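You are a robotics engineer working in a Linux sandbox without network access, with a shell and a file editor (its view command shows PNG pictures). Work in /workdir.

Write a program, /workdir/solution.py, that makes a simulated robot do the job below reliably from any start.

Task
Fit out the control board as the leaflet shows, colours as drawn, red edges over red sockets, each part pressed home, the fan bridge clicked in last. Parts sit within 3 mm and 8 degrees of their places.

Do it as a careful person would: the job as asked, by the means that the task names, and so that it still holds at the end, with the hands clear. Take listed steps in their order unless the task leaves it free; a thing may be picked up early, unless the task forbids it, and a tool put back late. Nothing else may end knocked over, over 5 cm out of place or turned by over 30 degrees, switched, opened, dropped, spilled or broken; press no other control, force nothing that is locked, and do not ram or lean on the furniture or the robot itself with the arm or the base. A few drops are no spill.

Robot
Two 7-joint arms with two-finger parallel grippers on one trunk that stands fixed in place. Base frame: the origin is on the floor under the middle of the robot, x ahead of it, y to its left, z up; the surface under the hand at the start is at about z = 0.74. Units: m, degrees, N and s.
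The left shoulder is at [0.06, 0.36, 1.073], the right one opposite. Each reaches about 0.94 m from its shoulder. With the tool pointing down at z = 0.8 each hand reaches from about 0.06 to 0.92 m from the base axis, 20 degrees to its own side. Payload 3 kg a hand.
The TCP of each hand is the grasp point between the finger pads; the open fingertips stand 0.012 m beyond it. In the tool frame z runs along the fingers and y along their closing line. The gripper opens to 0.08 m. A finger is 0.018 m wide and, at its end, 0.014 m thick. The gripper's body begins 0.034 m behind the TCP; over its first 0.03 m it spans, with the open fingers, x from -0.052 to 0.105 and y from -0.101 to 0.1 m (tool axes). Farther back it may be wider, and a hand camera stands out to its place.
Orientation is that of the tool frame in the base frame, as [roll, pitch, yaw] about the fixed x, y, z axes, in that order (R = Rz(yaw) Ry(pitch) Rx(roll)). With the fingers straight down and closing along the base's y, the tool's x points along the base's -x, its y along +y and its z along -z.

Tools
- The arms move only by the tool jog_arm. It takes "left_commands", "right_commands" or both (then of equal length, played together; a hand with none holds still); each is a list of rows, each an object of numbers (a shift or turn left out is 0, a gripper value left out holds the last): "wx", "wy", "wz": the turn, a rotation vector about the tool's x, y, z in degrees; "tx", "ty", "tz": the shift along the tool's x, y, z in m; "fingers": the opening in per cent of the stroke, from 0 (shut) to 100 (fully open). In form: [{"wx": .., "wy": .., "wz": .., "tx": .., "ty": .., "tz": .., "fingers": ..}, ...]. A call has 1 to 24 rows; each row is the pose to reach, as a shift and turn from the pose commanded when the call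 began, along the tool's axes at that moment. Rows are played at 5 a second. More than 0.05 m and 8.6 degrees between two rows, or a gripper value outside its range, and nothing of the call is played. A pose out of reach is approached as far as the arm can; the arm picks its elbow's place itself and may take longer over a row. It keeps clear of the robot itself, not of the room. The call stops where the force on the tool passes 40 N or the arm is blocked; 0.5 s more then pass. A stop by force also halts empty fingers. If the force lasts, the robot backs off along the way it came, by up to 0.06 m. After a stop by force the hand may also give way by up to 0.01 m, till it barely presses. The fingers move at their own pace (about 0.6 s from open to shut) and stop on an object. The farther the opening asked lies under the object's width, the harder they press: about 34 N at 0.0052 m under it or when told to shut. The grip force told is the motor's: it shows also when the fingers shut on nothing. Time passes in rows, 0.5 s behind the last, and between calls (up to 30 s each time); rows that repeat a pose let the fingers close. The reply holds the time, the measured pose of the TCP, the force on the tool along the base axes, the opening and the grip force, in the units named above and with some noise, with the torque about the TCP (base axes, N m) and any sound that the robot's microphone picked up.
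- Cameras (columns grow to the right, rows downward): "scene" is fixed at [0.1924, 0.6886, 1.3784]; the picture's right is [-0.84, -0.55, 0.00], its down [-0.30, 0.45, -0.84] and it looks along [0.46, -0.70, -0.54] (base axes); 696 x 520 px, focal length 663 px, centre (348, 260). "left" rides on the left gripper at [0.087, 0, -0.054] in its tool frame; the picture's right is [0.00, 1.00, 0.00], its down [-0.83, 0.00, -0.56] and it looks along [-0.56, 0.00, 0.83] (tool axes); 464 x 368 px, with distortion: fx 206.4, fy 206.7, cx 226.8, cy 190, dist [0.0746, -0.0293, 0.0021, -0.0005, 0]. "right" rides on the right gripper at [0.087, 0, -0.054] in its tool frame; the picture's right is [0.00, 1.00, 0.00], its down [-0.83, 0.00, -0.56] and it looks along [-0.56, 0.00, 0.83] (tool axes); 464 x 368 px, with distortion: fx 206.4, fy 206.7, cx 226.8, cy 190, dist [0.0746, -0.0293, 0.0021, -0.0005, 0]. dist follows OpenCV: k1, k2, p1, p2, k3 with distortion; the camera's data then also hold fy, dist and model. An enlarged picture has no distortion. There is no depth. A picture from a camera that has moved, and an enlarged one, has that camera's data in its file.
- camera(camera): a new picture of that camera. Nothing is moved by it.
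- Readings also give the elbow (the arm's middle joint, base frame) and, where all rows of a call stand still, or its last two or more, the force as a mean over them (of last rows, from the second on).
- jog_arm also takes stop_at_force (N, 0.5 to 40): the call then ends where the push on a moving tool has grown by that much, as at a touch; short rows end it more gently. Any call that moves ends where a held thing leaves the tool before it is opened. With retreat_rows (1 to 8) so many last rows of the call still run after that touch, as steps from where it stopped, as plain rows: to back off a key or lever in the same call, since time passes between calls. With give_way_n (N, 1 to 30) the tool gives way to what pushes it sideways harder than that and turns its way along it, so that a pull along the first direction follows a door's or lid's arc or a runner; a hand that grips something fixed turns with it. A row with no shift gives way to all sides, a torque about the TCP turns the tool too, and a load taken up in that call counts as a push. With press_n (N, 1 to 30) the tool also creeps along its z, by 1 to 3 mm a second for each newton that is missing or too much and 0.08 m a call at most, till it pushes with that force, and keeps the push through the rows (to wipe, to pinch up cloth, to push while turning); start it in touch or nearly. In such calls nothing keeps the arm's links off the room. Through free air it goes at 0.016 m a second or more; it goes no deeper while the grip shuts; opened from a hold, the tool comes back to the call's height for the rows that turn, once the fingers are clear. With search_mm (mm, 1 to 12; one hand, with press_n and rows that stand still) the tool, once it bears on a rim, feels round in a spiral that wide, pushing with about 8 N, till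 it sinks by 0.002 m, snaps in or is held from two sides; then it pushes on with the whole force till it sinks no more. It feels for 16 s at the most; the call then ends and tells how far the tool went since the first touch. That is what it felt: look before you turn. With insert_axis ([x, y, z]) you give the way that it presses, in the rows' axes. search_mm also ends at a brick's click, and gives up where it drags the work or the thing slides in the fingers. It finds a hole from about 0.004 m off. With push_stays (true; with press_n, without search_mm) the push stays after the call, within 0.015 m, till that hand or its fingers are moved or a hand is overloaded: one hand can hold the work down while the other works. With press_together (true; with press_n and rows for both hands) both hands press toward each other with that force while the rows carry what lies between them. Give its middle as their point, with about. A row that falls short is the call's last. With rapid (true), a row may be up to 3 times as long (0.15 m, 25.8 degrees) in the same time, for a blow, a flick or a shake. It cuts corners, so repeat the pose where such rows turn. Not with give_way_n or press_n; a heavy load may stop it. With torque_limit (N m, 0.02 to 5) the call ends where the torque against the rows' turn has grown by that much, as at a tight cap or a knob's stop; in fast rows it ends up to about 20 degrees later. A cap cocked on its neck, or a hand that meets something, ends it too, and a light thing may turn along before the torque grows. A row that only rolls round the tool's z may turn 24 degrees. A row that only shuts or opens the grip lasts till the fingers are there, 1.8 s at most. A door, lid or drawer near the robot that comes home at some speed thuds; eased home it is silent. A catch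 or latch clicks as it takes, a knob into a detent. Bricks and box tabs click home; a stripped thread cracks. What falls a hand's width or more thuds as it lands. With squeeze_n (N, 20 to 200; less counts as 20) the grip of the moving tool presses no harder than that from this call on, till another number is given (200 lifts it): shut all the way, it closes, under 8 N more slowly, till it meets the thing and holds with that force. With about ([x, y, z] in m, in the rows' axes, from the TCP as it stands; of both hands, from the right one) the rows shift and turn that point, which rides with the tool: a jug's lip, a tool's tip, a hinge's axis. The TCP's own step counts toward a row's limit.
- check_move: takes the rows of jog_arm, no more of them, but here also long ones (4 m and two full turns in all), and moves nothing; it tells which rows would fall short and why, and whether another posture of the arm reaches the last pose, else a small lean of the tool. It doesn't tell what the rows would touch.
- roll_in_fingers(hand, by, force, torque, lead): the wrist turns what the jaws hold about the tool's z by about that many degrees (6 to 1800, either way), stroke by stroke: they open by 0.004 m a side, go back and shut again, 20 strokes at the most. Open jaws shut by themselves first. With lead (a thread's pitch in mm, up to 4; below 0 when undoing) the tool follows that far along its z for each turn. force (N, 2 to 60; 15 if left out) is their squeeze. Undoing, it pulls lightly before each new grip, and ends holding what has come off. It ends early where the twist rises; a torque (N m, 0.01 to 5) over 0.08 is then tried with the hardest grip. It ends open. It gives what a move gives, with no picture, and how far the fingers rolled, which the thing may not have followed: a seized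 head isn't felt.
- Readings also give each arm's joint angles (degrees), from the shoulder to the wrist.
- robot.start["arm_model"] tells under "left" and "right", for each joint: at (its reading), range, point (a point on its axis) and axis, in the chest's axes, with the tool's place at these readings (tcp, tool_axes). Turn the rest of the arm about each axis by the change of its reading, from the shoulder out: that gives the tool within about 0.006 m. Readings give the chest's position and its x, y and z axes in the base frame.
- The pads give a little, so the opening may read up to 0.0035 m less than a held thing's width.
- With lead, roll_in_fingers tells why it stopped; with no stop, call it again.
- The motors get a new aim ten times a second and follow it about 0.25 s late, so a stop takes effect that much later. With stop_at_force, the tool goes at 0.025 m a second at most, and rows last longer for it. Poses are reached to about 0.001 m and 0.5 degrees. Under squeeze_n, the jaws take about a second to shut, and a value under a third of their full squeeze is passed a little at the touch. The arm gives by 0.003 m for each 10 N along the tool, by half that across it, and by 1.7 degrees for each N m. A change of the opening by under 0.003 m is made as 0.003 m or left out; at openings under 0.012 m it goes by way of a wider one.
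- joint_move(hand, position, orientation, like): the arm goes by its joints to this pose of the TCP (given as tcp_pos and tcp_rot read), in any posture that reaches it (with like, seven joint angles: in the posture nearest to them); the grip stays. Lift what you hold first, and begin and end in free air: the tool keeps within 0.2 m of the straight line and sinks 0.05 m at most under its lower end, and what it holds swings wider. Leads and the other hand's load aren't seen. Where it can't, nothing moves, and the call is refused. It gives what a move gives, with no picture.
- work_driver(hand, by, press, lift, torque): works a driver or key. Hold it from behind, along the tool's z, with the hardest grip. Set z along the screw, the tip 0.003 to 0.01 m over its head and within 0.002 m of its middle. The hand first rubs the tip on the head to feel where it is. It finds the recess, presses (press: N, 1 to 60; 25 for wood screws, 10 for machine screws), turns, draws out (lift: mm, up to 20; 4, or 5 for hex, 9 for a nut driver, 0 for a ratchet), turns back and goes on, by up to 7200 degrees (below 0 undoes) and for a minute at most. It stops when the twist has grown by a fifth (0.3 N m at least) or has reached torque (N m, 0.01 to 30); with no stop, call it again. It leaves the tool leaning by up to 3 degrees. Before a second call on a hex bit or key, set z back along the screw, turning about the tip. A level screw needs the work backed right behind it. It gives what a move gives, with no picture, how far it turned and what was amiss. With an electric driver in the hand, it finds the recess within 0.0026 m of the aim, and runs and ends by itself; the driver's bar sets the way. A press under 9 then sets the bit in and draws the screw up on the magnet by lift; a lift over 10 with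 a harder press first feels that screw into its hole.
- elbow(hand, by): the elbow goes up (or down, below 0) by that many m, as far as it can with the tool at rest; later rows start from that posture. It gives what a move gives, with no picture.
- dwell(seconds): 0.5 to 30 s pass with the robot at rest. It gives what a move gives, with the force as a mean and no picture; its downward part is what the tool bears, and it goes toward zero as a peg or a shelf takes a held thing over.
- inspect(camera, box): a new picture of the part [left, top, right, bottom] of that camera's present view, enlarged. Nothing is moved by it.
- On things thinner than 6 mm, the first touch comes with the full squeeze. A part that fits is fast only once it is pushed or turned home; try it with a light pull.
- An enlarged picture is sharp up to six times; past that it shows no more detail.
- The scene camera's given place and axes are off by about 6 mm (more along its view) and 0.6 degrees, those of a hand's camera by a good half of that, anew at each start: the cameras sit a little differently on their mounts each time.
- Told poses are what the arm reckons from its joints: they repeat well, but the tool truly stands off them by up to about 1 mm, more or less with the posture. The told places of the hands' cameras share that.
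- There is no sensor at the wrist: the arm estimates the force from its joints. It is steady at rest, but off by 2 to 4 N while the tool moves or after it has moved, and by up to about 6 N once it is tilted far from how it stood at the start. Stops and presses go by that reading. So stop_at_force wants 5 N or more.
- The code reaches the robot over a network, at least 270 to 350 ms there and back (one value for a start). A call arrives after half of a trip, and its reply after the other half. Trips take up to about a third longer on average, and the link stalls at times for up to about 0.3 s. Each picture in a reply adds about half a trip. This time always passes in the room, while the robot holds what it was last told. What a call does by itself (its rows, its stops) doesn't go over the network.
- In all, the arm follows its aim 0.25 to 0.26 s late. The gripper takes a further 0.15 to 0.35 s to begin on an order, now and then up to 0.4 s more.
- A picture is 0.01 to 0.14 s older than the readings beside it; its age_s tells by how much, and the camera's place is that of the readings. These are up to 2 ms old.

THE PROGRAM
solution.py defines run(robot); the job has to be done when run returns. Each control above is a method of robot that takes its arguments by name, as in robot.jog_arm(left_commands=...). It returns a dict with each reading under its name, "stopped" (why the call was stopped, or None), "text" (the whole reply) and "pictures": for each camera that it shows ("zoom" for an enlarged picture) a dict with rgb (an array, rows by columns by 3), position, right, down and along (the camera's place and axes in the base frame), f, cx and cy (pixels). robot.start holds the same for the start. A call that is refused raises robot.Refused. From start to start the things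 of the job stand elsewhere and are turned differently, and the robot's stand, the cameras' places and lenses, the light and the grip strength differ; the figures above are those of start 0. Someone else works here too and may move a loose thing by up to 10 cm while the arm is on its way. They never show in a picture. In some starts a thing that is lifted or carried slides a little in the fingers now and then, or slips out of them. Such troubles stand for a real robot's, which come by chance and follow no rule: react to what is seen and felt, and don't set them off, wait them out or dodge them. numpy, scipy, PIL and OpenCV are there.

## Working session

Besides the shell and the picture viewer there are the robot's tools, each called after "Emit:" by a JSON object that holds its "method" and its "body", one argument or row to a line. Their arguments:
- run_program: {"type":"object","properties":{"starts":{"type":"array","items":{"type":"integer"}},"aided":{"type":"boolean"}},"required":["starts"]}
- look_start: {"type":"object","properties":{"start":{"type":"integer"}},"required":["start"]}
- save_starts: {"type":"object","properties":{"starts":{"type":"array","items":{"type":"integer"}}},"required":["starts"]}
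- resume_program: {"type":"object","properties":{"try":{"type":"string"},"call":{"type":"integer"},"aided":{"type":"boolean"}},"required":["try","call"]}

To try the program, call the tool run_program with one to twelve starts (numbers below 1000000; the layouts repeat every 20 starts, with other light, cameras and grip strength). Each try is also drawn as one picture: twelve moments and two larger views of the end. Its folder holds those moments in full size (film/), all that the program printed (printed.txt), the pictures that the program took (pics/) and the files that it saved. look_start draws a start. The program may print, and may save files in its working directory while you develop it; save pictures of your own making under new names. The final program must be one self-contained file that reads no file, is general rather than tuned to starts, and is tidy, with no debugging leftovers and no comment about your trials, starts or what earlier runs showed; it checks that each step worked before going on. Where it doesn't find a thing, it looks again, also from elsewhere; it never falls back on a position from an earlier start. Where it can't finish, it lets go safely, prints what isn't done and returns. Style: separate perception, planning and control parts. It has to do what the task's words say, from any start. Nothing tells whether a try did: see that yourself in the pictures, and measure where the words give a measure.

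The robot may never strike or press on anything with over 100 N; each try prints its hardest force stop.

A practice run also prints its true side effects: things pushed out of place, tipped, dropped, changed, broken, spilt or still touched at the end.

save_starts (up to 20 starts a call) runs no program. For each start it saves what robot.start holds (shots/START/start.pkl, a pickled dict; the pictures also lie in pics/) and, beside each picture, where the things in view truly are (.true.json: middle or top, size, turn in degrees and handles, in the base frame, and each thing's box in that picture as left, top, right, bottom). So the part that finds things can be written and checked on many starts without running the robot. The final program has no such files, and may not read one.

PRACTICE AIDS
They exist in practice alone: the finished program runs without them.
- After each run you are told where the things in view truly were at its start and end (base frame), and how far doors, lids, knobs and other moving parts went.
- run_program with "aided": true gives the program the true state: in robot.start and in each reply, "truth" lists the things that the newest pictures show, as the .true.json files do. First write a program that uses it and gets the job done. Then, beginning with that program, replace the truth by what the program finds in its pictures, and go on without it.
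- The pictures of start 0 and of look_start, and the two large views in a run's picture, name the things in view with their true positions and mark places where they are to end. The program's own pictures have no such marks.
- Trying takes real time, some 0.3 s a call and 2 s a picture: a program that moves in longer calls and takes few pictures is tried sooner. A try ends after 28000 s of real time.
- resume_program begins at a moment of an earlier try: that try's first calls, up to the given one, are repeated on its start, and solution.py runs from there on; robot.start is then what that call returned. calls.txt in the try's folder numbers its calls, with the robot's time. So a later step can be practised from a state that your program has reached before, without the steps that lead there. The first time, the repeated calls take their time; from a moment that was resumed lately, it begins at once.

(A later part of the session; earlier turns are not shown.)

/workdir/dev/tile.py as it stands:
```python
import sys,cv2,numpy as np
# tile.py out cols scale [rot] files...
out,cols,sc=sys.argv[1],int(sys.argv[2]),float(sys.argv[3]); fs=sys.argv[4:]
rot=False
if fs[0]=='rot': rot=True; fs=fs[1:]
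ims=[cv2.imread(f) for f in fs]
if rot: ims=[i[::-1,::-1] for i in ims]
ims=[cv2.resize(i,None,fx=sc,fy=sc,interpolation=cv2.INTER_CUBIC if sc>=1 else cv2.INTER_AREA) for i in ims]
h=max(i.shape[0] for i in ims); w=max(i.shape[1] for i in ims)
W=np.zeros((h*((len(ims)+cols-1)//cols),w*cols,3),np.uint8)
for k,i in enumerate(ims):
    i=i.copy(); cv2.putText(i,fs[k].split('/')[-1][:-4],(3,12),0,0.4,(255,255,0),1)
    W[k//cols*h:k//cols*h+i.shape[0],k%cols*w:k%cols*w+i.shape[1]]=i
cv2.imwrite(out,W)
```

Emit:
{"method": "run_program", "body": {
  "starts": [132,133,134,135,136,137,138,139,120,125,127,131],
  "aided": true
}}

```text
start 132: the program ran to its end; ended at 1450 s after 716 calls; force stops 0; side effects: none; picture: runs/037_start132/film.png
truly, at the start (base frame, m): stepper driver middle [0.488, 0.131, 0.749], turned 75.0 degrees; terminal plug middle [0.431, -0.058, 0.747], turned 30.0 degrees; relay middle [0.702, 0.31, 0.751], turned 71.0 degrees; stepper driver middle [0.703, 0.101, 0.749], turned -159.0 degrees; terminal plug middle [0.492, 0.036, 0.747], turned -8.0 degrees; stepper driver middle [0.482, -0.174, 0.749], turned 67.0 degrees; blade fuse middle [0.525, -0.24, 0.756], turned -90.0 degrees; stepper driver middle [0.517, -0.458, 0.749], turned -118.0 degrees; firmware stick middle [0.524, -0.344, 0.766], turned -90.0 degrees; radio module middle [0.481, -0.097, 0.75], turned 17.0 degrees; blade fuse middle [0.58, -0.293, 0.756], turned -90.0 degrees; fan bridge middle [0.673, -0.312, 0.763], turned -80.0 degrees; parts holder middle [0.552, -0.293, 0.748], turned -90.0 degrees; parts holder middle [0.651, 0.223, 0.746], turned -93.0 degrees
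truly, at the end (base frame, m): stepper driver middle [0.675, -0.066, 0.771], turned -90.0 degrees; terminal plug middle [0.583, -0.012, 0.77], turned -89.0 degrees; relay middle [0.633, 0.012, 0.775], turned 90.0 degrees; stepper driver middle [0.675, -0.098, 0.771], turned -90.0 degrees; terminal plug middle [0.583, 0.026, 0.77], turned -90.0 degrees; stepper driver middle [0.675, -0.002, 0.771], turned -90.0 degrees; blade fuse middle [0.586, -0.092, 0.77], turned -89.0 degrees; stepper driver middle [0.675, -0.034, 0.771], turned -90.0 degrees; firmware stick middle [0.605, -0.131, 0.78], turned -90.0 degrees; radio module middle [0.631, -0.09, 0.769], turned -90.0 degrees; blade fuse middle [0.586, -0.054, 0.77], turned -89.0 degrees; fan bridge middle [0.675, -0.05, 0.781], turned -90.0 degrees; parts holder middle [0.552, -0.293, 0.748], turned -90.0 degrees; folded teal t-shirt middle [0.644, 0.638, 0.769], turned -89.0 degrees; parts holder middle [0.651, 0.223, 0.746], turned -93.0 degrees
Trouble: the blue stepper driver has shifted in the fingers.
Trouble: the gold stepper driver has shifted in the fingers.
Trouble: the red fuse slipped out of the fingers.
Trouble: the red fuse slipped out of the fingers.
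All parts are fitted.

start 133: the program ran to its end; ended at 1428 s after 707 calls; force stops 0; side effects: none; picture: runs/037_start133/film.png
truly, at the start (base frame, m): stepper driver middle [0.702, 0.071, 0.749], turned -157.0 degrees; terminal plug middle [0.489, 0.085, 0.747], turned -108.0 degrees; relay middle [0.471, -0.093, 0.748], turned 56.0 degrees; stepper driver middle [0.516, -0.04, 0.749], turned 32.0 degrees; terminal plug middle [0.779, 0.141, 0.747], turned -133.0 degrees; stepper driver middle [0.735, 0.148, 0.749], turned 0.0 degrees; blade fuse middle [0.472, -0.3, 0.756], turned -80.0 degrees; stepper driver middle [0.434, -0.035, 0.749], turned 30.0 degrees; firmware stick middle [0.491, -0.403, 0.766], turned -80.0 degrees; radio module middle [0.584, -0.49, 0.75], turned 45.0 degrees; blade fuse middle [0.537, -0.341, 0.756], turned -80.0 degrees; fan bridge middle [0.778, -0.446, 0.763], turned 169.0 degrees; parts holder middle [0.509, -0.346, 0.748], turned -80.0 degrees; parts holder middle [0.615, 0.135, 0.746], turned -90.0 degrees; leaflet middle [0.9, -0.12, 0.873], turned -106.0 degrees
truly, at the end (base frame, m): stepper driver middle [0.675, -0.116, 0.771], turned -90.0 degrees; terminal plug middle [0.583, -0.024, 0.77], turned -90.0 degrees; relay middle [0.633, -0.038, 0.775], turned 90.0 degrees; stepper driver middle [0.675, -0.084, 0.771], turned -90.0 degrees; terminal plug middle [0.583, -0.062, 0.77], turned -90.0 degrees; stepper driver middle [0.675, -0.052, 0.771], turned -90.0 degrees; blade fuse middle [0.586, -0.142, 0.77], turned -90.0 degrees; stepper driver middle [0.675, -0.148, 0.771], turned -90.0 degrees; firmware stick middle [0.605, -0.181, 0.781], turned -90.0 degrees; radio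 module middle [0.631, -0.14, 0.769], turned -90.0 degrees; blade fuse middle [0.586, -0.104, 0.77], turned 89.0 degrees; fan bridge middle [0.675, -0.1, 0.781], turned -90.0 degrees; parts holder middle [0.509, -0.346, 0.748], turned -80.0 degrees; folded teal t-shirt middle [0.644, 0.588, 0.769], turned -89.0 degrees; folded teal t-shirt middle [0.651, 0.591, 0.749], turned -91.0 degrees
Trouble: the relay is no longer where it was.
Trouble: the red fuse slipped out of the fingers.
Trouble: the red fuse slipped out of the fingers.
All parts are fitted.

start 134: the program ran to its end; ended at 1302 s after 638 calls; force stops 0; side effects: none; picture: runs/037_start134/film.png
truly, at the start (base frame, m): stepper driver middle [0.497, 0.118, 0.749], turned -17.0 degrees; terminal plug middle [0.79, 0.194, 0.747], turned 81.0 degrees; relay middle [0.734, 0.277, 0.76], turned -93.0 degrees; stepper driver middle [0.742, 0.105, 0.749], turned 30.0 degrees; terminal plug middle [0.638, 0.176, 0.751], turned 166.0 degrees; stepper driver middle [0.511, 0.194, 0.749], turned -61.0 degrees; blade fuse middle [0.55, -0.25, 0.756], turned -81.0 degrees; stepper driver middle [0.538, -0.103, 0.749], turned -53.0 degrees; firmware stick middle [0.566, -0.352, 0.766], turned -81.0 degrees; radio module middle [0.543, -0.173, 0.75], turned 37.0 degrees; blade fuse middle [0.613, -0.292, 0.756], turned -81.0 degrees; fan bridge middle [0.772, -0.327, 0.763], turned -95.0 degrees; parts holder middle [0.585, -0.297, 0.748], turned -81.0 degrees; parts holder middle [0.691, 0.223, 0.746], turned -97.0 degrees; leaflet middle [0.958, -0.004, 0.873], turned -80.0 degrees
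truly, at the end (base frame, m): stepper driver middle [0.725, -0.066, 0.771], turned -90.0 degrees; terminal plug middle [0.633, 0.027, 0.77], turned -90.0 degrees; relay middle [0.683, 0.012, 0.775], turned -90.0 degrees; stepper driver middle [0.725, -0.034, 0.771], turned -90.0 degrees; terminal plug middle [0.633, -0.012, 0.77], turned -89.0 degrees; stepper driver middle [0.725, -0.002, 0.771], turned -90.0 degrees; blade fuse middle [0.636, -0.092, 0.77], turned -89.0 degrees; stepper driver middle [0.725, -0.098, 0.771], turned -90.0 degrees; firmware stick middle [0.655, -0.131, 0.78], turned -90.0 degrees; radio module middle [0.681, -0.09, 0.769], turned -90.0 degrees; blade fuse middle [0.636, -0.054, 0.77], turned -91.0 degrees; fan bridge middle [0.725, -0.05, 0.781], turned -90.0 degrees; parts holder middle [0.585, -0.297, 0.748], turned -81.0 degrees
Trouble: the blue stepper driver has shifted in the fingers.
Trouble: the terminal plug has shifted in the fingers.
Trouble: the terminal plug has shifted in the fingers.
Trouble: the red fuse slipped out of the fingers.
All parts are fitted.

start 135: the program ran to its end; ended at 1473 s after 732 calls; force stops 0; side effects: none; picture: runs/037_start135/film.png
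truly, at the start (base frame, m): stepper driver middle [0.522, -0.014, 0.749], turned 119.0 degrees; terminal plug middle [0.466, -0.087, 0.747], turned -89.0 degrees; relay middle [0.765, 0.049, 0.748], turned -124.0 degrees; stepper driver middle [0.497, 0.037, 0.749], turned 125.0 degrees; terminal plug middle [0.766, -0.025, 0.747], turned -158.0 degrees; stepper driver middle [0.507, 0.159, 0.749], turned -157.0 degrees; blade fuse middle [0.509, -0.27, 0.756], turned -95.0 degrees; stepper driver middle [0.706, -0.271, 0.749], turned 30.0 degrees; firmware stick middle [0.499, -0.374, 0.766], turned -95.0 degrees; radio module middle [0.686, -0.329, 0.75], turned 90.0 degrees; blade fuse middle [0.559, -0.327, 0.756], turned -95.0 degrees; fan bridge middle [0.886, -0.339, 0.763], turned -14.0 degrees; parts holder middle [0.615, 0.185, 0.746], turned -90.0 degrees; parts holder middle [0.531, -0.325, 0.748], turned -95.0 degrees; leaflet middle [0.904, -0.021, 0.873], turned -89.0 degrees
truly, at the end (base frame, m): stepper driver middle [0.675, -0.066, 0.771], turned -90.0 degrees; terminal plug middle [0.583, 0.026, 0.77], turned -90.0 degrees; relay middle [0.633, 0.012, 0.775], turned 90.0 degrees; stepper driver middle [0.675, -0.098, 0.771], turned -90.0 degrees; terminal plug middle [0.583, -0.012, 0.77], turned -90.0 degrees; stepper driver middle [0.675, -0.034, 0.771], turned -90.0 degrees; blade fuse middle [0.586, -0.091, 0.77], turned -89.0 degrees; stepper driver middle [0.675, -0.002, 0.771], turned -90.0 degrees; firmware stick middle [0.605, -0.131, 0.781], turned -90.0 degrees; radio module middle [0.631, -0.09, 0.769], turned -91.0 degrees; blade fuse middle [0.586, -0.054, 0.77], turned -89.0 degrees; fan bridge middle [0.675, -0.05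, 0.781], turned -90.0 degrees; parts holder middle [0.532, -0.325, 0.748], turned -96.0 degrees; parts holder middle [0.615, 0.185, 0.746], turned -90.0 degrees
Trouble: the red fuse slipped out of the fingers.
All parts are fitted.

start 136: the program ran to its end; ended at 1797 s after 934 calls; force stops 0; side effects: none; picture: runs/037_start136/film.png
truly, at the start (base frame, m): stepper driver middle [0.539, 0.186, 0.749], turned -160.0 degrees; terminal plug middle [0.541, -0.169, 0.747], turned -83.0 degrees; relay middle [0.58, 0.101, 0.748], turned -160.0 degrees; stepper driver middle [0.51, -0.102, 0.749], turned 12.0 degrees; terminal plug middle [0.794, 0.237, 0.747], turned -82.0 degrees; stepper driver middle [0.531, 0.121, 0.749], turned 106.0 degrees; blade fuse middle [0.567, -0.276, 0.756], turned -86.0 degrees; stepper driver middle [0.532, 0.013, 0.749], turned 84.0 degrees; firmware stick middle [0.573, -0.38, 0.766], turned -86.0 degrees; radio module middle [0.479, -0.225, 0.75], turned 44.0 degrees; blade fuse middle [0.626, -0.325, 0.756], turned -86.0 degrees; fan bridge middle [0.881, -0.382, 0.763], turned 163.0 degrees; parts holder middle [0.665, 0.185, 0.746], turned -90.0 degrees; parts holder middle [0.598, -0.327, 0.748], turned -86.0 degrees; leaflet middle [0.892, -0.04, 0.873], turned -95.0 degrees
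truly, at the end (base frame, m): stepper driver middle [0.725, -0.066, 0.771], turned -90.0 degrees; terminal plug middle [0.633, 0.026, 0.77], turned -90.0 degrees; relay middle [0.683, 0.012, 0.775], turned -90.0 degrees; stepper driver middle [0.725, -0.002, 0.771], turned -90.0 degrees; terminal plug middle [0.633, -0.012, 0.77], turned -90.0 degrees; stepper driver middle [0.725, -0.098, 0.771], turned -90.0 degrees; blade fuse middle [0.636, -0.092, 0.77], turned -90.0 degrees; stepper driver middle [0.725, -0.034, 0.771], turned -90.0 degrees; firmware stick middle [0.656, -0.131, 0.781], turned -91.0 degrees; radio module middle [0.681, -0.09, 0.769], turned -90.0 degrees; blade fuse middle [0.636, -0.054, 0.77], turned 90.0 degrees; fan bridge middle [0.725, -0.05, 0.781], turned -90.0 degrees; parts holder middle [0.598, -0.327, 0.748], turned -86.0 degrees
Trouble: the blue stepper driver has shifted in the fingers.
Trouble: the blue stepper driver slipped out of the fingers.
Trouble: no blue stepper driver is within reach.
Trouble: no blue stepper driver is within reach.
Trouble: no blue stepper driver is within reach.
Trouble: no blue stepper driver is within reach.
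Trouble: the terminal plug has shifted in the fingers.
Trouble: the red fuse slipped out of the fingers.
Trouble: the red fuse slipped out of the fingers.
All parts are fitted.

start 137: the program ran to its end; ended at 1556 s after 751 calls; force stops 0; side effects: none; picture: runs/037_start137/film.png
truly, at the start (base frame, m): stepper driver middle [0.705, 0.118, 0.749], turned -112.0 degrees; terminal plug middle [0.744, -0.136, 0.747], turned 9.0 degrees; relay middle [0.573, 0.215, 0.752], turned 73.0 degrees; stepper driver middle [0.506, 0.255, 0.749], turned 170.0 degrees; terminal plug middle [0.806, 0.241, 0.747], turned -17.0 degrees; stepper driver middle [0.536, 0.038, 0.749], turned -105.0 degrees; blade fuse middle [0.544, -0.244, 0.756], turned -92.0 degrees; stepper driver middle [0.432, -0.072, 0.749], turned -146.0 degrees; firmware stick middle [0.54, -0.348, 0.766], turned -92.0 degrees; radio module middle [0.439, -0.233, 0.75], turned 123.0 degrees; blade fuse middle [0.598, -0.298, 0.756], turned -92.0 degrees; fan bridge middle [0.714, -0.276, 0.763], turned 102.0 degrees; parts holder middle [0.57, -0.297, 0.748], turned -92.0 degrees; parts holder middle [0.615, 0.185, 0.746], turned -90.0 degrees; leaflet middle [0.895, -0.058, 0.873], turned -86.0 degrees; folded teal t-shirt middle [0.643, 0.638, 0.769], turned -89.0 degrees
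truly, at the end (base frame, m): stepper driver middle [0.675, -0.066, 0.771], turned -90.0 degrees; terminal plug middle [0.583, -0.012, 0.77], turned -89.0 degrees; relay middle [0.633, 0.012, 0.775], turned 90.0 degrees; stepper driver middle [0.675, -0.002, 0.771], turned -90.0 degrees; terminal plug middle [0.583, 0.026, 0.77], turned -90.0 degrees; stepper driver middle [0.675, -0.098, 0.771], turned -90.0 degrees; blade fuse middle [0.586, -0.092, 0.77], turned -89.0 degrees; stepper driver middle [0.675, -0.034, 0.771], turned -90.0 degrees; firmware stick middle [0.605, -0.131, 0.78], turned -90.0 degrees; radio module middle [0.631, -0.09, 0.769], turned -90.0 degrees; blade fuse middle [0.586, -0.054, 0.77], turned -91.0 degrees; fan bridge middle [0.675, -0.05, 0.781], turned 90.0 degrees; parts holder middle [0.57, -0.297, 0.748], turned -92.0 degrees; parts holder middle [0.615, 0.186, 0.746], turned -90.0 degrees; folded teal t-shirt middle [0.643, 0.638, 0.769], turned -89.0 degrees
Trouble: the gold stepper driver did not click home.
Trouble: the terminal plug has shifted in the fingers.
Trouble: the terminal plug did not click home.
Trouble: the red fuse slipped out of the fingers.
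All parts are fitted.

start 138: the program ran to its end; ended at 1706 s after 792 calls; force stops 0; side effects: none; picture: runs/037_start138/film.png
truly, at the start (base frame, m): stepper driver middle [0.634, 0.075, 0.751], turned 40.0 degrees; terminal plug middle [0.539, -0.085, 0.747], turned -18.0 degrees; relay middle [0.714, 0.172, 0.76], turned -85.0 degrees; stepper driver middle [0.518, 0.064, 0.749], turned 41.0 degrees; terminal plug middle [0.485, 0.148, 0.747], turned 44.0 degrees; stepper driver middle [0.499, -0.008, 0.749], turned 125.0 degrees; blade fuse middle [0.548, -0.23, 0.756], turned -90.0 degrees; stepper driver middle [0.699, -0.249, 0.749], turned 112.0 degrees; firmware stick middle [0.549, -0.334, 0.766], turned -90.0 degrees; radio module middle [0.746, 0.098, 0.75], turned 93.0 degrees; blade fuse middle [0.604, -0.282, 0.756], turned -90.0 degrees; fan bridge middle [0.841, -0.3, 0.763], turned 178.0 degrees; parts holder middle [0.689, 0.211, 0.746], turned -88.0 degrees; parts holder middle [0.576, -0.282, 0.748], turned -90.0 degrees
truly, at the end (base frame, m): stepper driver middle [0.725, -0.066, 0.771], turned -90.0 degrees; terminal plug middle [0.633, -0.012, 0.77], turned -90.0 degrees; relay middle [0.683, 0.012, 0.775], turned -90.0 degrees; stepper driver middle [0.725, -0.034, 0.771], turned -90.0 degrees; terminal plug middle [0.633, 0.026, 0.77], turned -90.0 degrees; stepper driver middle [0.725, -0.098, 0.771], turned -90.0 degrees; blade fuse middle [0.636, -0.092, 0.77], turned -90.0 degrees; stepper driver middle [0.725, -0.002, 0.771], turned -90.0 degrees; firmware stick middle [0.656, -0.131, 0.781], turned -90.0 degrees; radio module middle [0.681, -0.09, 0.769], turned -90.0 degrees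; blade fuse middle [0.636, -0.054, 0.77], turned -90.0 degrees; fan bridge middle [0.725, -0.05, 0.781], turned -90.0 degrees; parts holder middle [0.576, -0.282, 0.748], turned -90.0 degrees
Trouble: the blue stepper driver slipped out of the fingers.
Trouble: the red fuse slipped out of the fingers.
Trouble: the red fuse slipped out of the fingers.
All parts are fitted.

start 139: the program ran to its end; ended at 1268 s after 640 calls; force stops 0; side effects: none; picture: runs/037_start139/film.png
truly, at the start (base frame, m): stepper driver middle [0.785, 0.121, 0.749], turned 19.0 degrees; terminal plug middle [0.53, -0.024, 0.747], turned -145.0 degrees; relay middle [0.718, 0.155, 0.75], turned -139.0 degrees; stepper driver middle [0.551, 0.104, 0.749], turned 160.0 degrees; terminal plug middle [0.743, 0.069, 0.747], turned 48.0 degrees; stepper driver middle [0.479, -0.103, 0.749], turned 166.0 degrees; blade fuse middle [0.587, -0.283, 0.756], turned -90.0 degrees; stepper driver middle [0.532, -0.164, 0.749], turned -78.0 degrees; firmware stick middle [0.587, -0.387, 0.766], turned -90.0 degrees; radio module middle [0.538, -0.453, 0.75], turned -2.0 degrees; blade fuse middle [0.643, -0.335, 0.756], turned -90.0 degrees; fan bridge middle [0.831, -0.421, 0.763], turned -165.0 degrees; parts holder middle [0.649, 0.136, 0.746], turned -86.0 degrees; parts holder middle [0.615, -0.335, 0.748], turned -90.0 degrees
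truly, at the end (base frame, m): stepper driver middle [0.725, -0.116, 0.771], turned -90.0 degrees; terminal plug middle [0.633, -0.024, 0.77], turned -90.0 degrees; relay middle [0.683, -0.038, 0.775], turned -90.0 degrees; stepper driver middle [0.725, -0.148, 0.771], turned -90.0 degrees; terminal plug middle [0.633, -0.062, 0.77], turned -89.0 degrees; stepper driver middle [0.725, -0.052, 0.771], turned -90.0 degrees; blade fuse middle [0.636, -0.142, 0.77], turned -89.0 degrees; stepper driver middle [0.725, -0.084, 0.771], turned -90.0 degrees; firmware stick middle [0.655, -0.181, 0.78], turned -90.0 degrees; radio module middle [0.681, -0.14, 0.769], turned -90.0 degrees; blade fuse middle [0.636, -0.104, 0.77], turned -90.0 degrees; fan bridge middle [0.725, -0.1, 0.781], turned -90.0 degrees; parts holder middle [0.615, -0.335, 0.748], turned -90.0 degrees
Trouble: the red fuse slipped out of the fingers.
All parts are fitted.

start 120: the program ran to its end; ended at 1706 s after 819 calls; force stops 2, the hardest at 40 N; side effects: none; picture: runs/037_start120/film.png
truly, at the start (base frame, m): stepper driver middle [0.811, 0.308, 0.749], turned 140.0 degrees; terminal plug middle [0.711, 0.244, 0.751], turned 55.0 degrees; relay middle [0.71, 0.125, 0.762], turned -131.0 degrees; stepper driver middle [0.508, 0.162, 0.749], turned -142.0 degrees; terminal plug middle [0.538, -0.042, 0.747], turned -77.0 degrees; stepper driver middle [0.587, 0.024, 0.749], turned -85.0 degrees; blade fuse middle [0.57, -0.216, 0.756], turned -86.0 degrees; stepper driver middle [0.738, -0.17, 0.752], turned -94.0 degrees; firmware stick middle [0.578, -0.319, 0.766], turned -86.0 degrees; radio module middle [0.674, -0.393, 0.75], turned -67.0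 degrees; blade fuse middle [0.63, -0.263, 0.756], turned -86.0 degrees; fan bridge middle [0.808, -0.375, 0.763], turned -89.0 degrees; parts holder middle [0.665, 0.167, 0.746], turned -88.0 degrees; parts holder middle [0.602, -0.266, 0.748], turned -86.0 degrees; leaflet middle [0.889, -0.022, 0.873], turned -95.0 degrees
truly, at the end (base frame, m): stepper driver middle [0.725, -0.066, 0.771], turned -90.0 degrees; terminal plug middle [0.633, -0.012, 0.77], turned -90.0 degrees; relay middle [0.683, 0.012, 0.775], turned 90.0 degrees; stepper driver middle [0.725, -0.002, 0.771], turned -91.0 degrees; terminal plug middle [0.633, 0.026, 0.77], turned -90.0 degrees; stepper driver middle [0.725, -0.034, 0.771], turned -90.0 degrees; blade fuse middle [0.636, -0.092, 0.77], turned -90.0 degrees; stepper driver middle [0.725, -0.098, 0.771], turned -90.0 degrees; firmware stick middle [0.655, -0.131, 0.781], turned -90.0 degrees; radio module middle [0.681, -0.09, 0.769], turned -90.0 degrees; blade fuse middle [0.636, -0.054, 0.77], turned 90.0 degrees; fan bridge middle [0.725, -0.05, 0.781], turned -90.0 degrees; parts holder middle [0.602, -0.266, 0.748], turned -86.0 degrees
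Trouble: the relay is stuck in its holder.
Trouble: the relay is stuck in its holder.
Trouble: the relay is stuck in its holder.
Trouble: the relay is stuck in its holder.
Trouble: the red fuse slipped out of the fingers.
All parts are fitted.

start 125: the program ran to its end; ended at 1220 s after 601 calls; force stops 0; side effects: none; picture: runs/037_start125/film.png
truly, at the start (base frame, m): stepper driver middle [0.442, 0.191, 0.749], turned 51.0 degrees; terminal plug middle [0.751, 0.216, 0.747], turned 9.0 degrees; relay middle [0.67, 0.294, 0.748], turned -7.0 degrees; stepper driver middle [0.509, 0.071, 0.751], turned 90.0 degrees; terminal plug middle [0.445, 0.135, 0.747], turned 81.0 degrees; stepper driver middle [0.449, 0.313, 0.749], turned 159.0 degrees; blade fuse middle [0.46, -0.192, 0.756], turned -115.0 degrees; stepper driver middle [0.387, 0.035, 0.749], turned 143.0 degrees; firmware stick middle [0.416, -0.286, 0.766], turned -115.0 degrees; radio module middle [0.681, -0.025, 0.75], turned -78.0 degrees; blade fuse middle [0.489, -0.262, 0.756], turned -115.0 degrees; fan bridge middle [0.683, -0.35, 0.763], turned 140.0 degrees; parts holder middle [0.463, -0.251, 0.748], turned -115.0 degrees; parts holder middle [0.565, 0.185, 0.746], turned -90.0 degrees; leaflet middle [0.83, -0.041, 0.873], turned -96.0 degrees; folded teal t-shirt middle [0.593, 0.638, 0.769], turned -89.0 degrees
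truly, at the end (base frame, m): stepper driver middle [0.625, -0.066, 0.771], turned -90.0 degrees; terminal plug middle [0.533, 0.026, 0.77], turned -90.0 degrees; relay middle [0.583, 0.012, 0.775], turned 90.0 degrees; stepper driver middle [0.625, -0.002, 0.771], turned -90.0 degrees; terminal plug middle [0.533, -0.012, 0.77], turned -90.0 degrees; stepper driver middle [0.625, -0.098, 0.771], turned -90.0 degrees; blade fuse middle [0.536, -0.092, 0.77], turned -89.0 degrees; stepper driver middle [0.625, -0.034, 0.771], turned -90.0 degrees; firmware stick middle [0.555, -0.131, 0.78], turned -90.0 degrees; radio module middle [0.581, -0.09, 0.769], turned -90.0 degrees; blade fuse middle [0.536, -0.054, 0.77], turned -90.0 degrees; fan bridge middle [0.625, -0.05, 0.781], turned -90.0 degrees; parts holder middle [0.463, -0.25, 0.748], turned -115.0 degrees; parts holder middle [0.565, 0.185, 0.746], turned -90.0 degrees; folded teal t-shirt middle [0.593, 0.638, 0.769], turned -89.0 degrees
Trouble: the blue stepper driver has shifted in the fingers.
Trouble: the gold stepper driver has shifted in the fingers.
Trouble: the red fuse slipped out of the fingers.
All parts are fitted.

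start 127: the program ran to its end; ended at 1291 s after 669 calls; force stops 0; side effects: none; picture: runs/037_start127/film.png
truly, at the start (base frame, m): stepper driver middle [0.527, 0.196, 0.749], turned -75.0 degrees; terminal plug middle [0.384, -0.222, 0.747], turned -173.0 degrees; relay middle [0.325, -0.187, 0.748], turned -135.0 degrees; stepper driver middle [0.351, -0.092, 0.749], turned 167.0 degrees; terminal plug middle [0.604, 0.111, 0.747], turned -56.0 degrees; stepper driver middle [0.351, -0.023, 0.749], turned -101.0 degrees; blade fuse middle [0.387, -0.333, 0.756], turned -90.0 degrees; stepper driver middle [0.476, -0.47, 0.749], turned 5.0 degrees; firmware stick middle [0.387, -0.437, 0.766], turned -90.0 degrees; radio module middle [0.342, -0.258, 0.75], turned 104.0 degrees; blade fuse middle [0.443, -0.385, 0.756], turned -90.0 degrees; fan bridge middle [0.541, -0.352, 0.763], turned 82.0 degrees; parts holder middle [0.465, 0.085, 0.746], turned -90.0 degrees; parts holder middle [0.415, -0.385, 0.748], turned -90.0 degrees; leaflet middle [0.743, -0.172, 0.873], turned -77.0 degrees
truly, at the end (base frame, m): stepper driver middle [0.525, -0.166, 0.771], turned -91.0 degrees; terminal plug middle [0.433, -0.074, 0.77], turned -90.0 degrees; relay middle [0.483, -0.088, 0.775], turned 90.0 degrees; stepper driver middle [0.525, -0.198, 0.771], turned -91.0 degrees; terminal plug middle [0.433, -0.112, 0.77], turned -90.0 degrees; stepper driver middle [0.525, -0.102, 0.771], turned -90.0 degrees; blade fuse middle [0.436, -0.192, 0.77], turned -89.0 degrees; stepper driver middle [0.525, -0.134, 0.771], turned -90.0 degrees; firmware stick middle [0.455, -0.231, 0.78], turned -90.0 degrees; radio module middle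 [0.481, -0.19, 0.769], turned -90.0 degrees; blade fuse middle [0.436, -0.154, 0.77], turned -90.0 degrees; fan bridge middle [0.525, -0.15, 0.781], turned 90.0 degrees; parts holder middle [0.415, -0.385, 0.748], turned -90.0 degrees; parts holder middle [0.465, 0.085, 0.746], turned -90.0 degrees
Trouble: the gold stepper driver did not click home.
Trouble: the radio module is no longer where it was.
Trouble: the red fuse slipped out of the fingers.
All parts are fitted.

start 131: the program ran to its end; ended at 2858 s after 1300 calls; force stops 0; side effects: none; picture: runs/037_start131/film.png
truly, at the start (base frame, m): stepper driver middle [0.523, -0.046, 0.749], turned -61.0 degrees; terminal plug middle [0.458, 0.047, 0.747], turned -138.0 degrees; relay middle [0.735, -0.004, 0.748], turned 178.0 degrees; stepper driver middle [0.592, 0.158, 0.753], turned 137.0 degrees; terminal plug middle [0.495, 0.147, 0.747], turned -142.0 degrees; stepper driver middle [0.657, 0.111, 0.749], turned -27.0 degrees; blade fuse middle [0.487, -0.199, 0.756], turned -112.0 degrees; stepper driver middle [0.636, -0.437, 0.749], turned -35.0 degrees; firmware stick middle [0.448, -0.295, 0.766], turned -112.0 degrees; radio module middle [0.488, -0.088, 0.75], turned -154.0 degrees; blade fuse middle [0.52, -0.268, 0.756], turned -112.0 degrees; fan bridge middle [0.656, -0.28, 0.763], turned -100.0 degrees; parts holder middle [0.494, -0.257, 0.748], turned -112.0 degrees; parts holder middle [0.636, 0.232, 0.746], turned -87.0 degrees; leaflet middle [0.873, -0.081, 0.873], turned -87.0 degrees
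truly, at the end (base frame, m): stepper driver middle [0.675, -0.066, 0.771], turned -90.0 degrees; terminal plug middle [0.583, 0.026, 0.77], turned -90.0 degrees; relay middle [0.633, 0.012, 0.775], turned 90.0 degrees; stepper driver middle [0.675, -0.098, 0.771], turned -90.0 degrees; terminal plug middle [0.583, -0.012, 0.77], turned -90.0 degrees; stepper driver middle [0.675, -0.034, 0.771], turned -90.0 degrees; blade fuse middle [0.586, -0.092, 0.77], turned -90.0 degrees; stepper driver middle [0.675, -0.002, 0.771], turned -91.0 degrees; firmware stick middle [0.448, -0.295, 0.766], turned -112.0 degrees; radio module middle [0.631, -0.09, 0.769], turned -90.0 degrees; blade fuse middle [0.649, -0.176, 0.742], turned -92.0 degrees; fan bridge middle [0.656, -0.28, 0.763], turned -100.0 degrees; parts holder middle [0.494, -0.257, 0.748], turned -112.0 degrees; parts holder middle [0.635, 0.232, 0.746], turned -87.0 degrees; folded teal t-shirt middle [0.643, 0.638, 0.769], turned -89.0 degrees
Trouble: the relay has shifted in the fingers.
Trouble: the terminal plug did not click home.
Trouble: the terminal plug did not click home.
Trouble: the red fuse slipped out of the fingers.
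Trouble: the red fuse is no longer where it was.
Trouble: no red fuse is within reach.
Trouble: the red fuse is no longer where it was.
Trouble: the red fuse is no longer where it was.
Trouble: the red fuse is no longer where it was.
Trouble: the red fuse is no longer where it was.
Trouble: the red fuse is no longer where it was.
Trouble: the red fuse is no longer where it was.
Trouble: the red fuse is no longer where it was.
Trouble: the red fuse is no longer where it was.
Trouble: the red fuse is no longer where it was.
Trouble: no red fuse is within reach.
Stopped: the red fuse could not be fitted
Not fitted: red fuse, firmware stick, fan bridge
```

```bash
cd /workdir; grep -E "fuse|conf FAIL|missing" runs/037_start131/log.txt | cut -c1-150 | tail -62 | head -30; python dev/tile.py v/a.png 3 0.7 $(grep "conf FAIL" runs/037_start131/log.txt | awk '{print "runs/037_start131/"$4"_conf.jpg"}' | head -6)
```

```text
2041.6   identify o140_id red fuse [126.   4.   3.] T err [2.5 0.4 0.8] tilt 90/90
2041.6 PUSH red fuse right [-0. 18.  0.] lean25 m-6.38
2071.6   identify o142_id red fuse [127.  17.   3.] T err [1.7 0.2 0.8] tilt 90/91
2071.6 PUSH red fuse right [-3. 18.  0.] lean20 m-5.78
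2103.4   identify o144_id red fuse [124.  30.   3.] T err [0.5 0.9 1.4] tilt 90/93
2103.4 PUSH red fuse right [  0. -18.   0.] lean25 m-6.38
2133.3   identify o146_id red fuse [124.  15.   3.] T err [0.8 0.9 1.3] tilt 90/93
2133.3 PUSH red fuse right [  0. -18.   0.] lean20 m-6.37
2144.7   conf FAIL o147 s0.18 c0.31 [0. 0. 0.] [ 0. -0.  0.] T err [0.8 0.9 1.3] tilt 90/93
2146.8 PRINT Trouble: the red fuse is no longer where it was.
2183.3   identify o148_id red fuse [125.  17.   3.] T err [2.1 0.3 0.8] tilt 90/91
2183.3 surveyed; missing [] holders 2 leaflet [ 37. 143.   0.]
2183.3 PUSH red fuse right [  0. -18.   0.] lean20 m-6.37
2213.2   identify o150_id red fuse [125.   9.   3.] T err [ 2.4 -0.3  0.8] tilt 90/91
2213.2 PUSH red fuse right [  0. -18.   0.] lean20 m-6.42
2241.4   identify o152_id red fuse [126.  -5.   3.] T err [1.6 0.  0.7] tilt 90/90
2241.4 PUSH red fuse right [-0. 18.  0.] lean20 m-6.42
2270.6   identify o154_id red fuse [126.  -2.   3.] T err [ 2.  -0.2  0.7] tilt 90/90
2270.6 PUSH red fuse right [-0. 18.  0.] lean20 m-6.40
2302.8   identify o156_id red fuse [126.   3.   3.] T err [2.4 0.3 0.7] tilt 90/90
2302.8 PUSH red fuse right [  0. -18.   0.] lean0 m-6.44
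2331.6   identify o158_id red fuse [125. -11.   3.] T err [2.3 0.8 0.8] tilt 90/91
2331.6 PUSH red fuse right [-0. 18.  0.] lean0 m-6.97
2365.4   identify o160_id red fuse [126.   3.   3.] T err [2.3 0.  0.8] tilt 90/91
2365.4 PUSH red fuse right [  0. -18.   0.] lean0 m-6.97
2398.8   identify o162_id red fuse [126. -11.   3.] T err [2.4 0.3 0.8] tilt 90/91
2398.8 PUSH red fuse left [-0. 18.  0.] lean0 m-7.02
2439.9   identify o164_id red fuse [126.   1.   3.] T err [2.  0.1 0.8] tilt 90/91
2439.9 PUSH red fuse right [-0. 18.  0.] lean25 m-6.98
2474.9   identify o166_id red fuse [127.  15.   3.] T err [2.2 0.5 0.7] tilt 90/91
```

View /workdir/v/a.png

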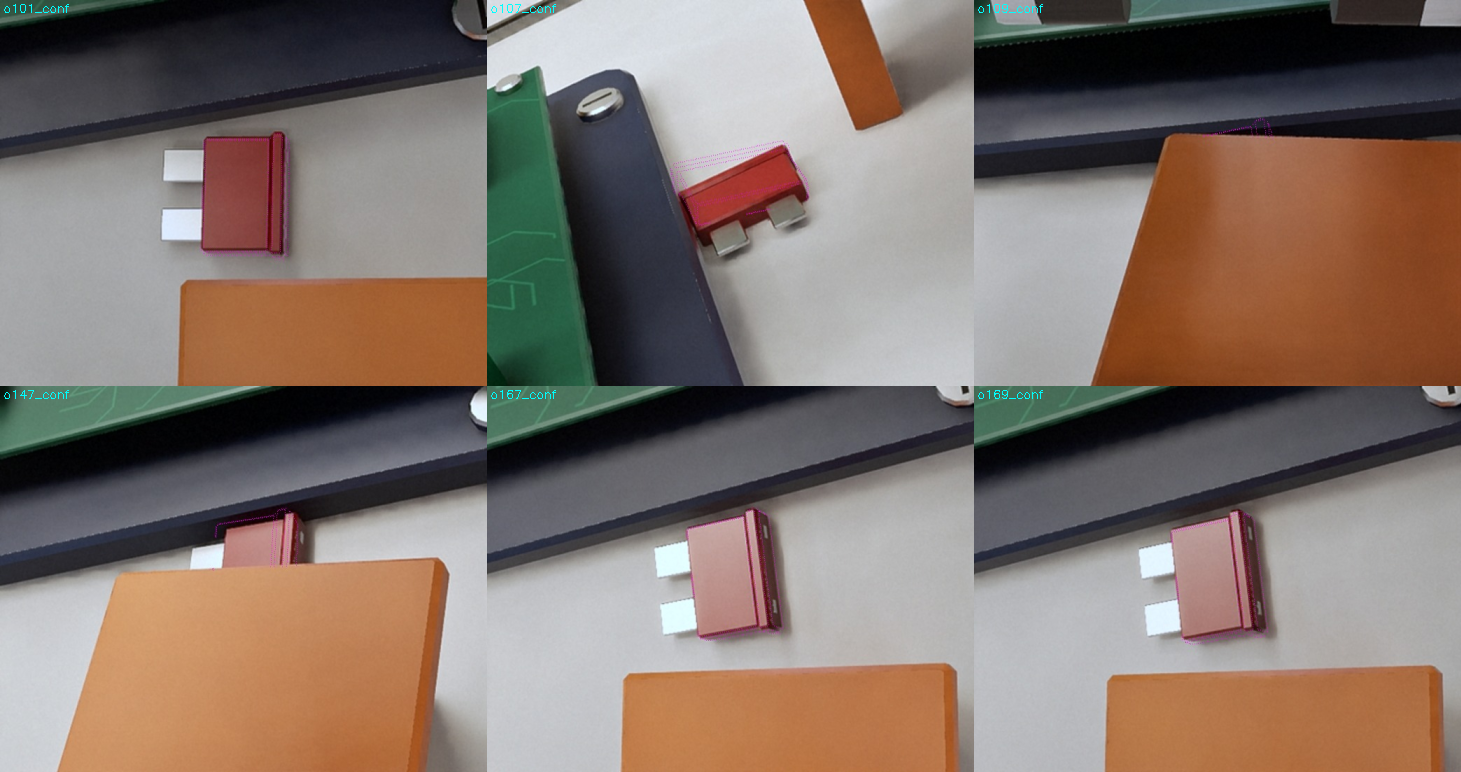

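```bash
cd /workdir; grep -h "conf FAIL" runs/037_*/log.txt runs/035_*/log.txt runs/033_*/log.txt runs/029_*/log.txt | cut -c1-130; grep -n "good" -A6 src/24_search.py | head -30
```

```text
 572.0   conf FAIL o050 s0.00 c0.17 [0. 0. 0.] [-0. -0. -0.] T err [ 79.8 -44.1  -0.2] tilt 0/0
1208.8   conf FAIL o101 s0.35 c0.90 [0. 0. 0.] [0. 0. 0.] T err [2.1 0.4 0.7] tilt 90/90
1456.0   conf FAIL o107 s0.31 c0.69 [0. 0. 0.] [-0. -0. -0.] T err [ 1.8 -0.5  2.8] tilt 90/85
1516.3   conf FAIL o109 s0.33 c0.16 [0. 0. 0.] [-0. -0.  0.] T err [ 1.6 -0.1  2.5] tilt 90/85
2144.7   conf FAIL o147 s0.18 c0.31 [0. 0. 0.] [ 0. -0.  0.] T err [0.8 0.9 1.3] tilt 90/93
2491.1   conf FAIL o167 s0.65 c0.20 [0. 0. 0.] [0. 0. 0.] T err [2.2 0.5 0.7] tilt 90/91
2549.2   conf FAIL o169 s0.53 c0.21 [0. 0. 0.] [-0. -0.  0.] T err [2.3 0.3 0.7] tilt 90/91
2611.7   conf FAIL o171 s0.56 c0.20 [0. 0. 0.] [-0.  0. -0.] T err [2.  0.6 0.9] tilt 90/91
2665.4   conf FAIL o173 s0.30 c0.19 [0. 0. 0.] [-0. -0. -0.] T err [2.5 0.5 0.8] tilt 90/90
2724.2   conf FAIL o175 s0.63 c0.19 [0. 0. 0.] [ 0. -0.  0.] T err [2.2 0.6 0.8] tilt 90/91
2778.5   conf FAIL o177 s0.65 c0.20 [0. 0. 0.] [-0. -0. -0.] T err [2.1 0.6 0.7] tilt 90/91
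 622.0   conf FAIL o051 s0.00 c0.00 [0. 0. 0.] [0. 0. 0.] T err [ 12.  -94.2   0. ] tilt 90/90
1221.0   conf FAIL o073 s0.01 c0.18 [0. 0. 0.] [-0. -0.  0.] T err [ 17.6 -24.5  -0.3] tilt 0/0
1912.3   conf FAIL o118 s0.37 c0.91 [0. 0. 0.] [-0.  0. -0.] T err [2.6 0.8 0. ] tilt 90/100
2274.6   conf FAIL o137 s0.19 c0.06 [0. 0. 0.] [ 0. -0. -0.] T err [-2.1  2.2  1.8] tilt 90/91
2337.2   conf FAIL o139 s0.25 c0.16 [0. 0. 0.] [-0. -0. -0.] T err [-1.7  1.9  1.4] tilt 90/91
2520.1   conf FAIL o147 s0.19 c0.17 [0. 0. 0.] [-0.  0. -0.] T err [-2.7  1.7  1.8] tilt 90/90
2588.8   conf FAIL o149 s0.13 c0.19 [0. 0. 0.] [-0. -0.  0.] T err [-2.5  1.6  1.9] tilt 90/90
2783.4   conf FAIL o159 s0.57 c0.22 [0. 0. 0.] [ 0.  0. -0.] T err [-1.6  2.1  1.2] tilt 90/89
 671.1   conf FAIL o041 s0.19 c0.63 [0. 0. 0.] [-0.  0. -0.] T err [-0.7 -2.5 -2.7] tilt 90/114
 387.1   conf FAIL o022 s0.00 c0.13 [0. 0. 0.] [-0. -0. -0.] T err [ 2.  58.4 -0.1] tilt 106/106
2335.2   conf FAIL o146 s0.00 c0.01 [0. 0. 0.] [ 0.  0. -0.] T err [ 17.7 -81.4   0.7] tilt 90/90
 596.2   conf FAIL o046 s0.00 c0.17 [0. 0. 0.] [-0.  0.  0.] T err [54.1  2.9 -0.2] tilt 0/0
 534.2   conf FAIL o042 s0.00 c0.09 [0. 0. 0.] [0. 0. 0.] T err [ 25.8 -77.3  -0.1] tilt 106/106
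1233.8   conf FAIL o109 s0.01 c0.04 [0. 0. 0.] [-0. -0.  0.] T err [ 51.7 -34.8   0.1] tilt 0/1
 370.4   conf FAIL o025 s0.00 c0.14 [0. 0. 0.] [0. 0. 0.] T err [ -3.3 -54.9  -0. ] tilt 106/106
 216.9   conf FAIL o014 s0.01 c0.14 [0. 0. 0.] [-0. -0. -0.] T err [ -2.2 -53.1  -0.1] tilt 106/106
17:    def good(self):
18-        return self.support > 0.45 and self.colour > 0.3 and self.support + self.colour > 0.95
19-
20-
21-class Finder:
22-    """Compares a picture with small drawings of a shape, seen from all sides."""
23-
```

```bash
cd /workdir; grep -E "PICK|PUT|PRINT|PUSH|SLIP|SEAT|identify|missing|heard" runs/037_start136/log.txt | cut -c1-150 | awk '/SLIP/{f=1} f' | head -34
```

```text
 418.3   SLIP at [-178.   39.  101.]
 418.3 PRINT Trouble: the blue stepper driver slipped out of the fingers.
 472.9   identify o036_id None None None
 480.4   identify o037_id None None None
 489.6   identify o038_id None None None
 496.9   identify o039_id None None None
 496.9 surveyed; missing ['blue stepper driver'] holders 2 leaflet [-20. 111.   0.]
 496.9 PRINT Trouble: no blue stepper driver is within reach.
 550.4   identify o040_id None None None
 561.6   identify o041_id None None None
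 573.3   identify o042_id None None None
 584.4   identify o043_id None None None
 590.2 surveyed; missing ['blue stepper driver'] holders 2 leaflet [-18. 110.   0.]
 590.2 PRINT Trouble: no blue stepper driver is within reach.
 645.6   identify o044_id None None None
 659.7   identify o045_id None None None
 685.9   identify o046_id None None None
 698.9   identify o047_id None None None
 713.8   identify o048_id None None None
 726.9   identify o049_id None None None
 733.6 surveyed; missing ['blue stepper driver'] holders 2 leaflet [-20. 110.   0.]
 733.6 PRINT Trouble: no blue stepper driver is within reach.
 792.7   identify o050_id None None None
 803.7   identify o051_id None None None
 816.5   identify o052_id None None None
 827.5   identify o053_id None None None
 827.5 surveyed; missing ['blue stepper driver'] holders 2 leaflet [-18. 110.   0.]
 827.5 PRINT Trouble: no blue stepper driver is within reach.
 873.8   identify o054_id blue stepper driver [-202.  108.   12.] T err [-1.2  0.7  0. ] tilt 0/2
 873.8 surveyed; missing [] holders 2 leaflet [-20. 111.   0.]
 873.8 PICK blue stepper driver left w12.8 lean2 own0 m-0.36 at [-0.   0.  18.7] close [ 0. -1.  0.]
 896.3 PUT left [-361.   67.   25.]
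 922.4   identify o057_id blue stepper driver [-361.   68.   12.] T err [-1.7  0.5 -0.1] tilt 0/1
 922.4 PICK blue stepper driver left w12.2 lean15 own15 m0.87 at [ 0.  -2.8 21.4] close [-1.  0.  0.]
```

```bash
cd /workdir; R=runs/037_start136; python dev/tile.py v/a.png 3 0.38 $R/o036_id.jpg $R/o037_id.jpg $R/o038_id.jpg $R/o039_id.jpg $R/o04[0-9]_id.jpg $R/o05[0-4]_id.jpg
```

```text
(no output)
```

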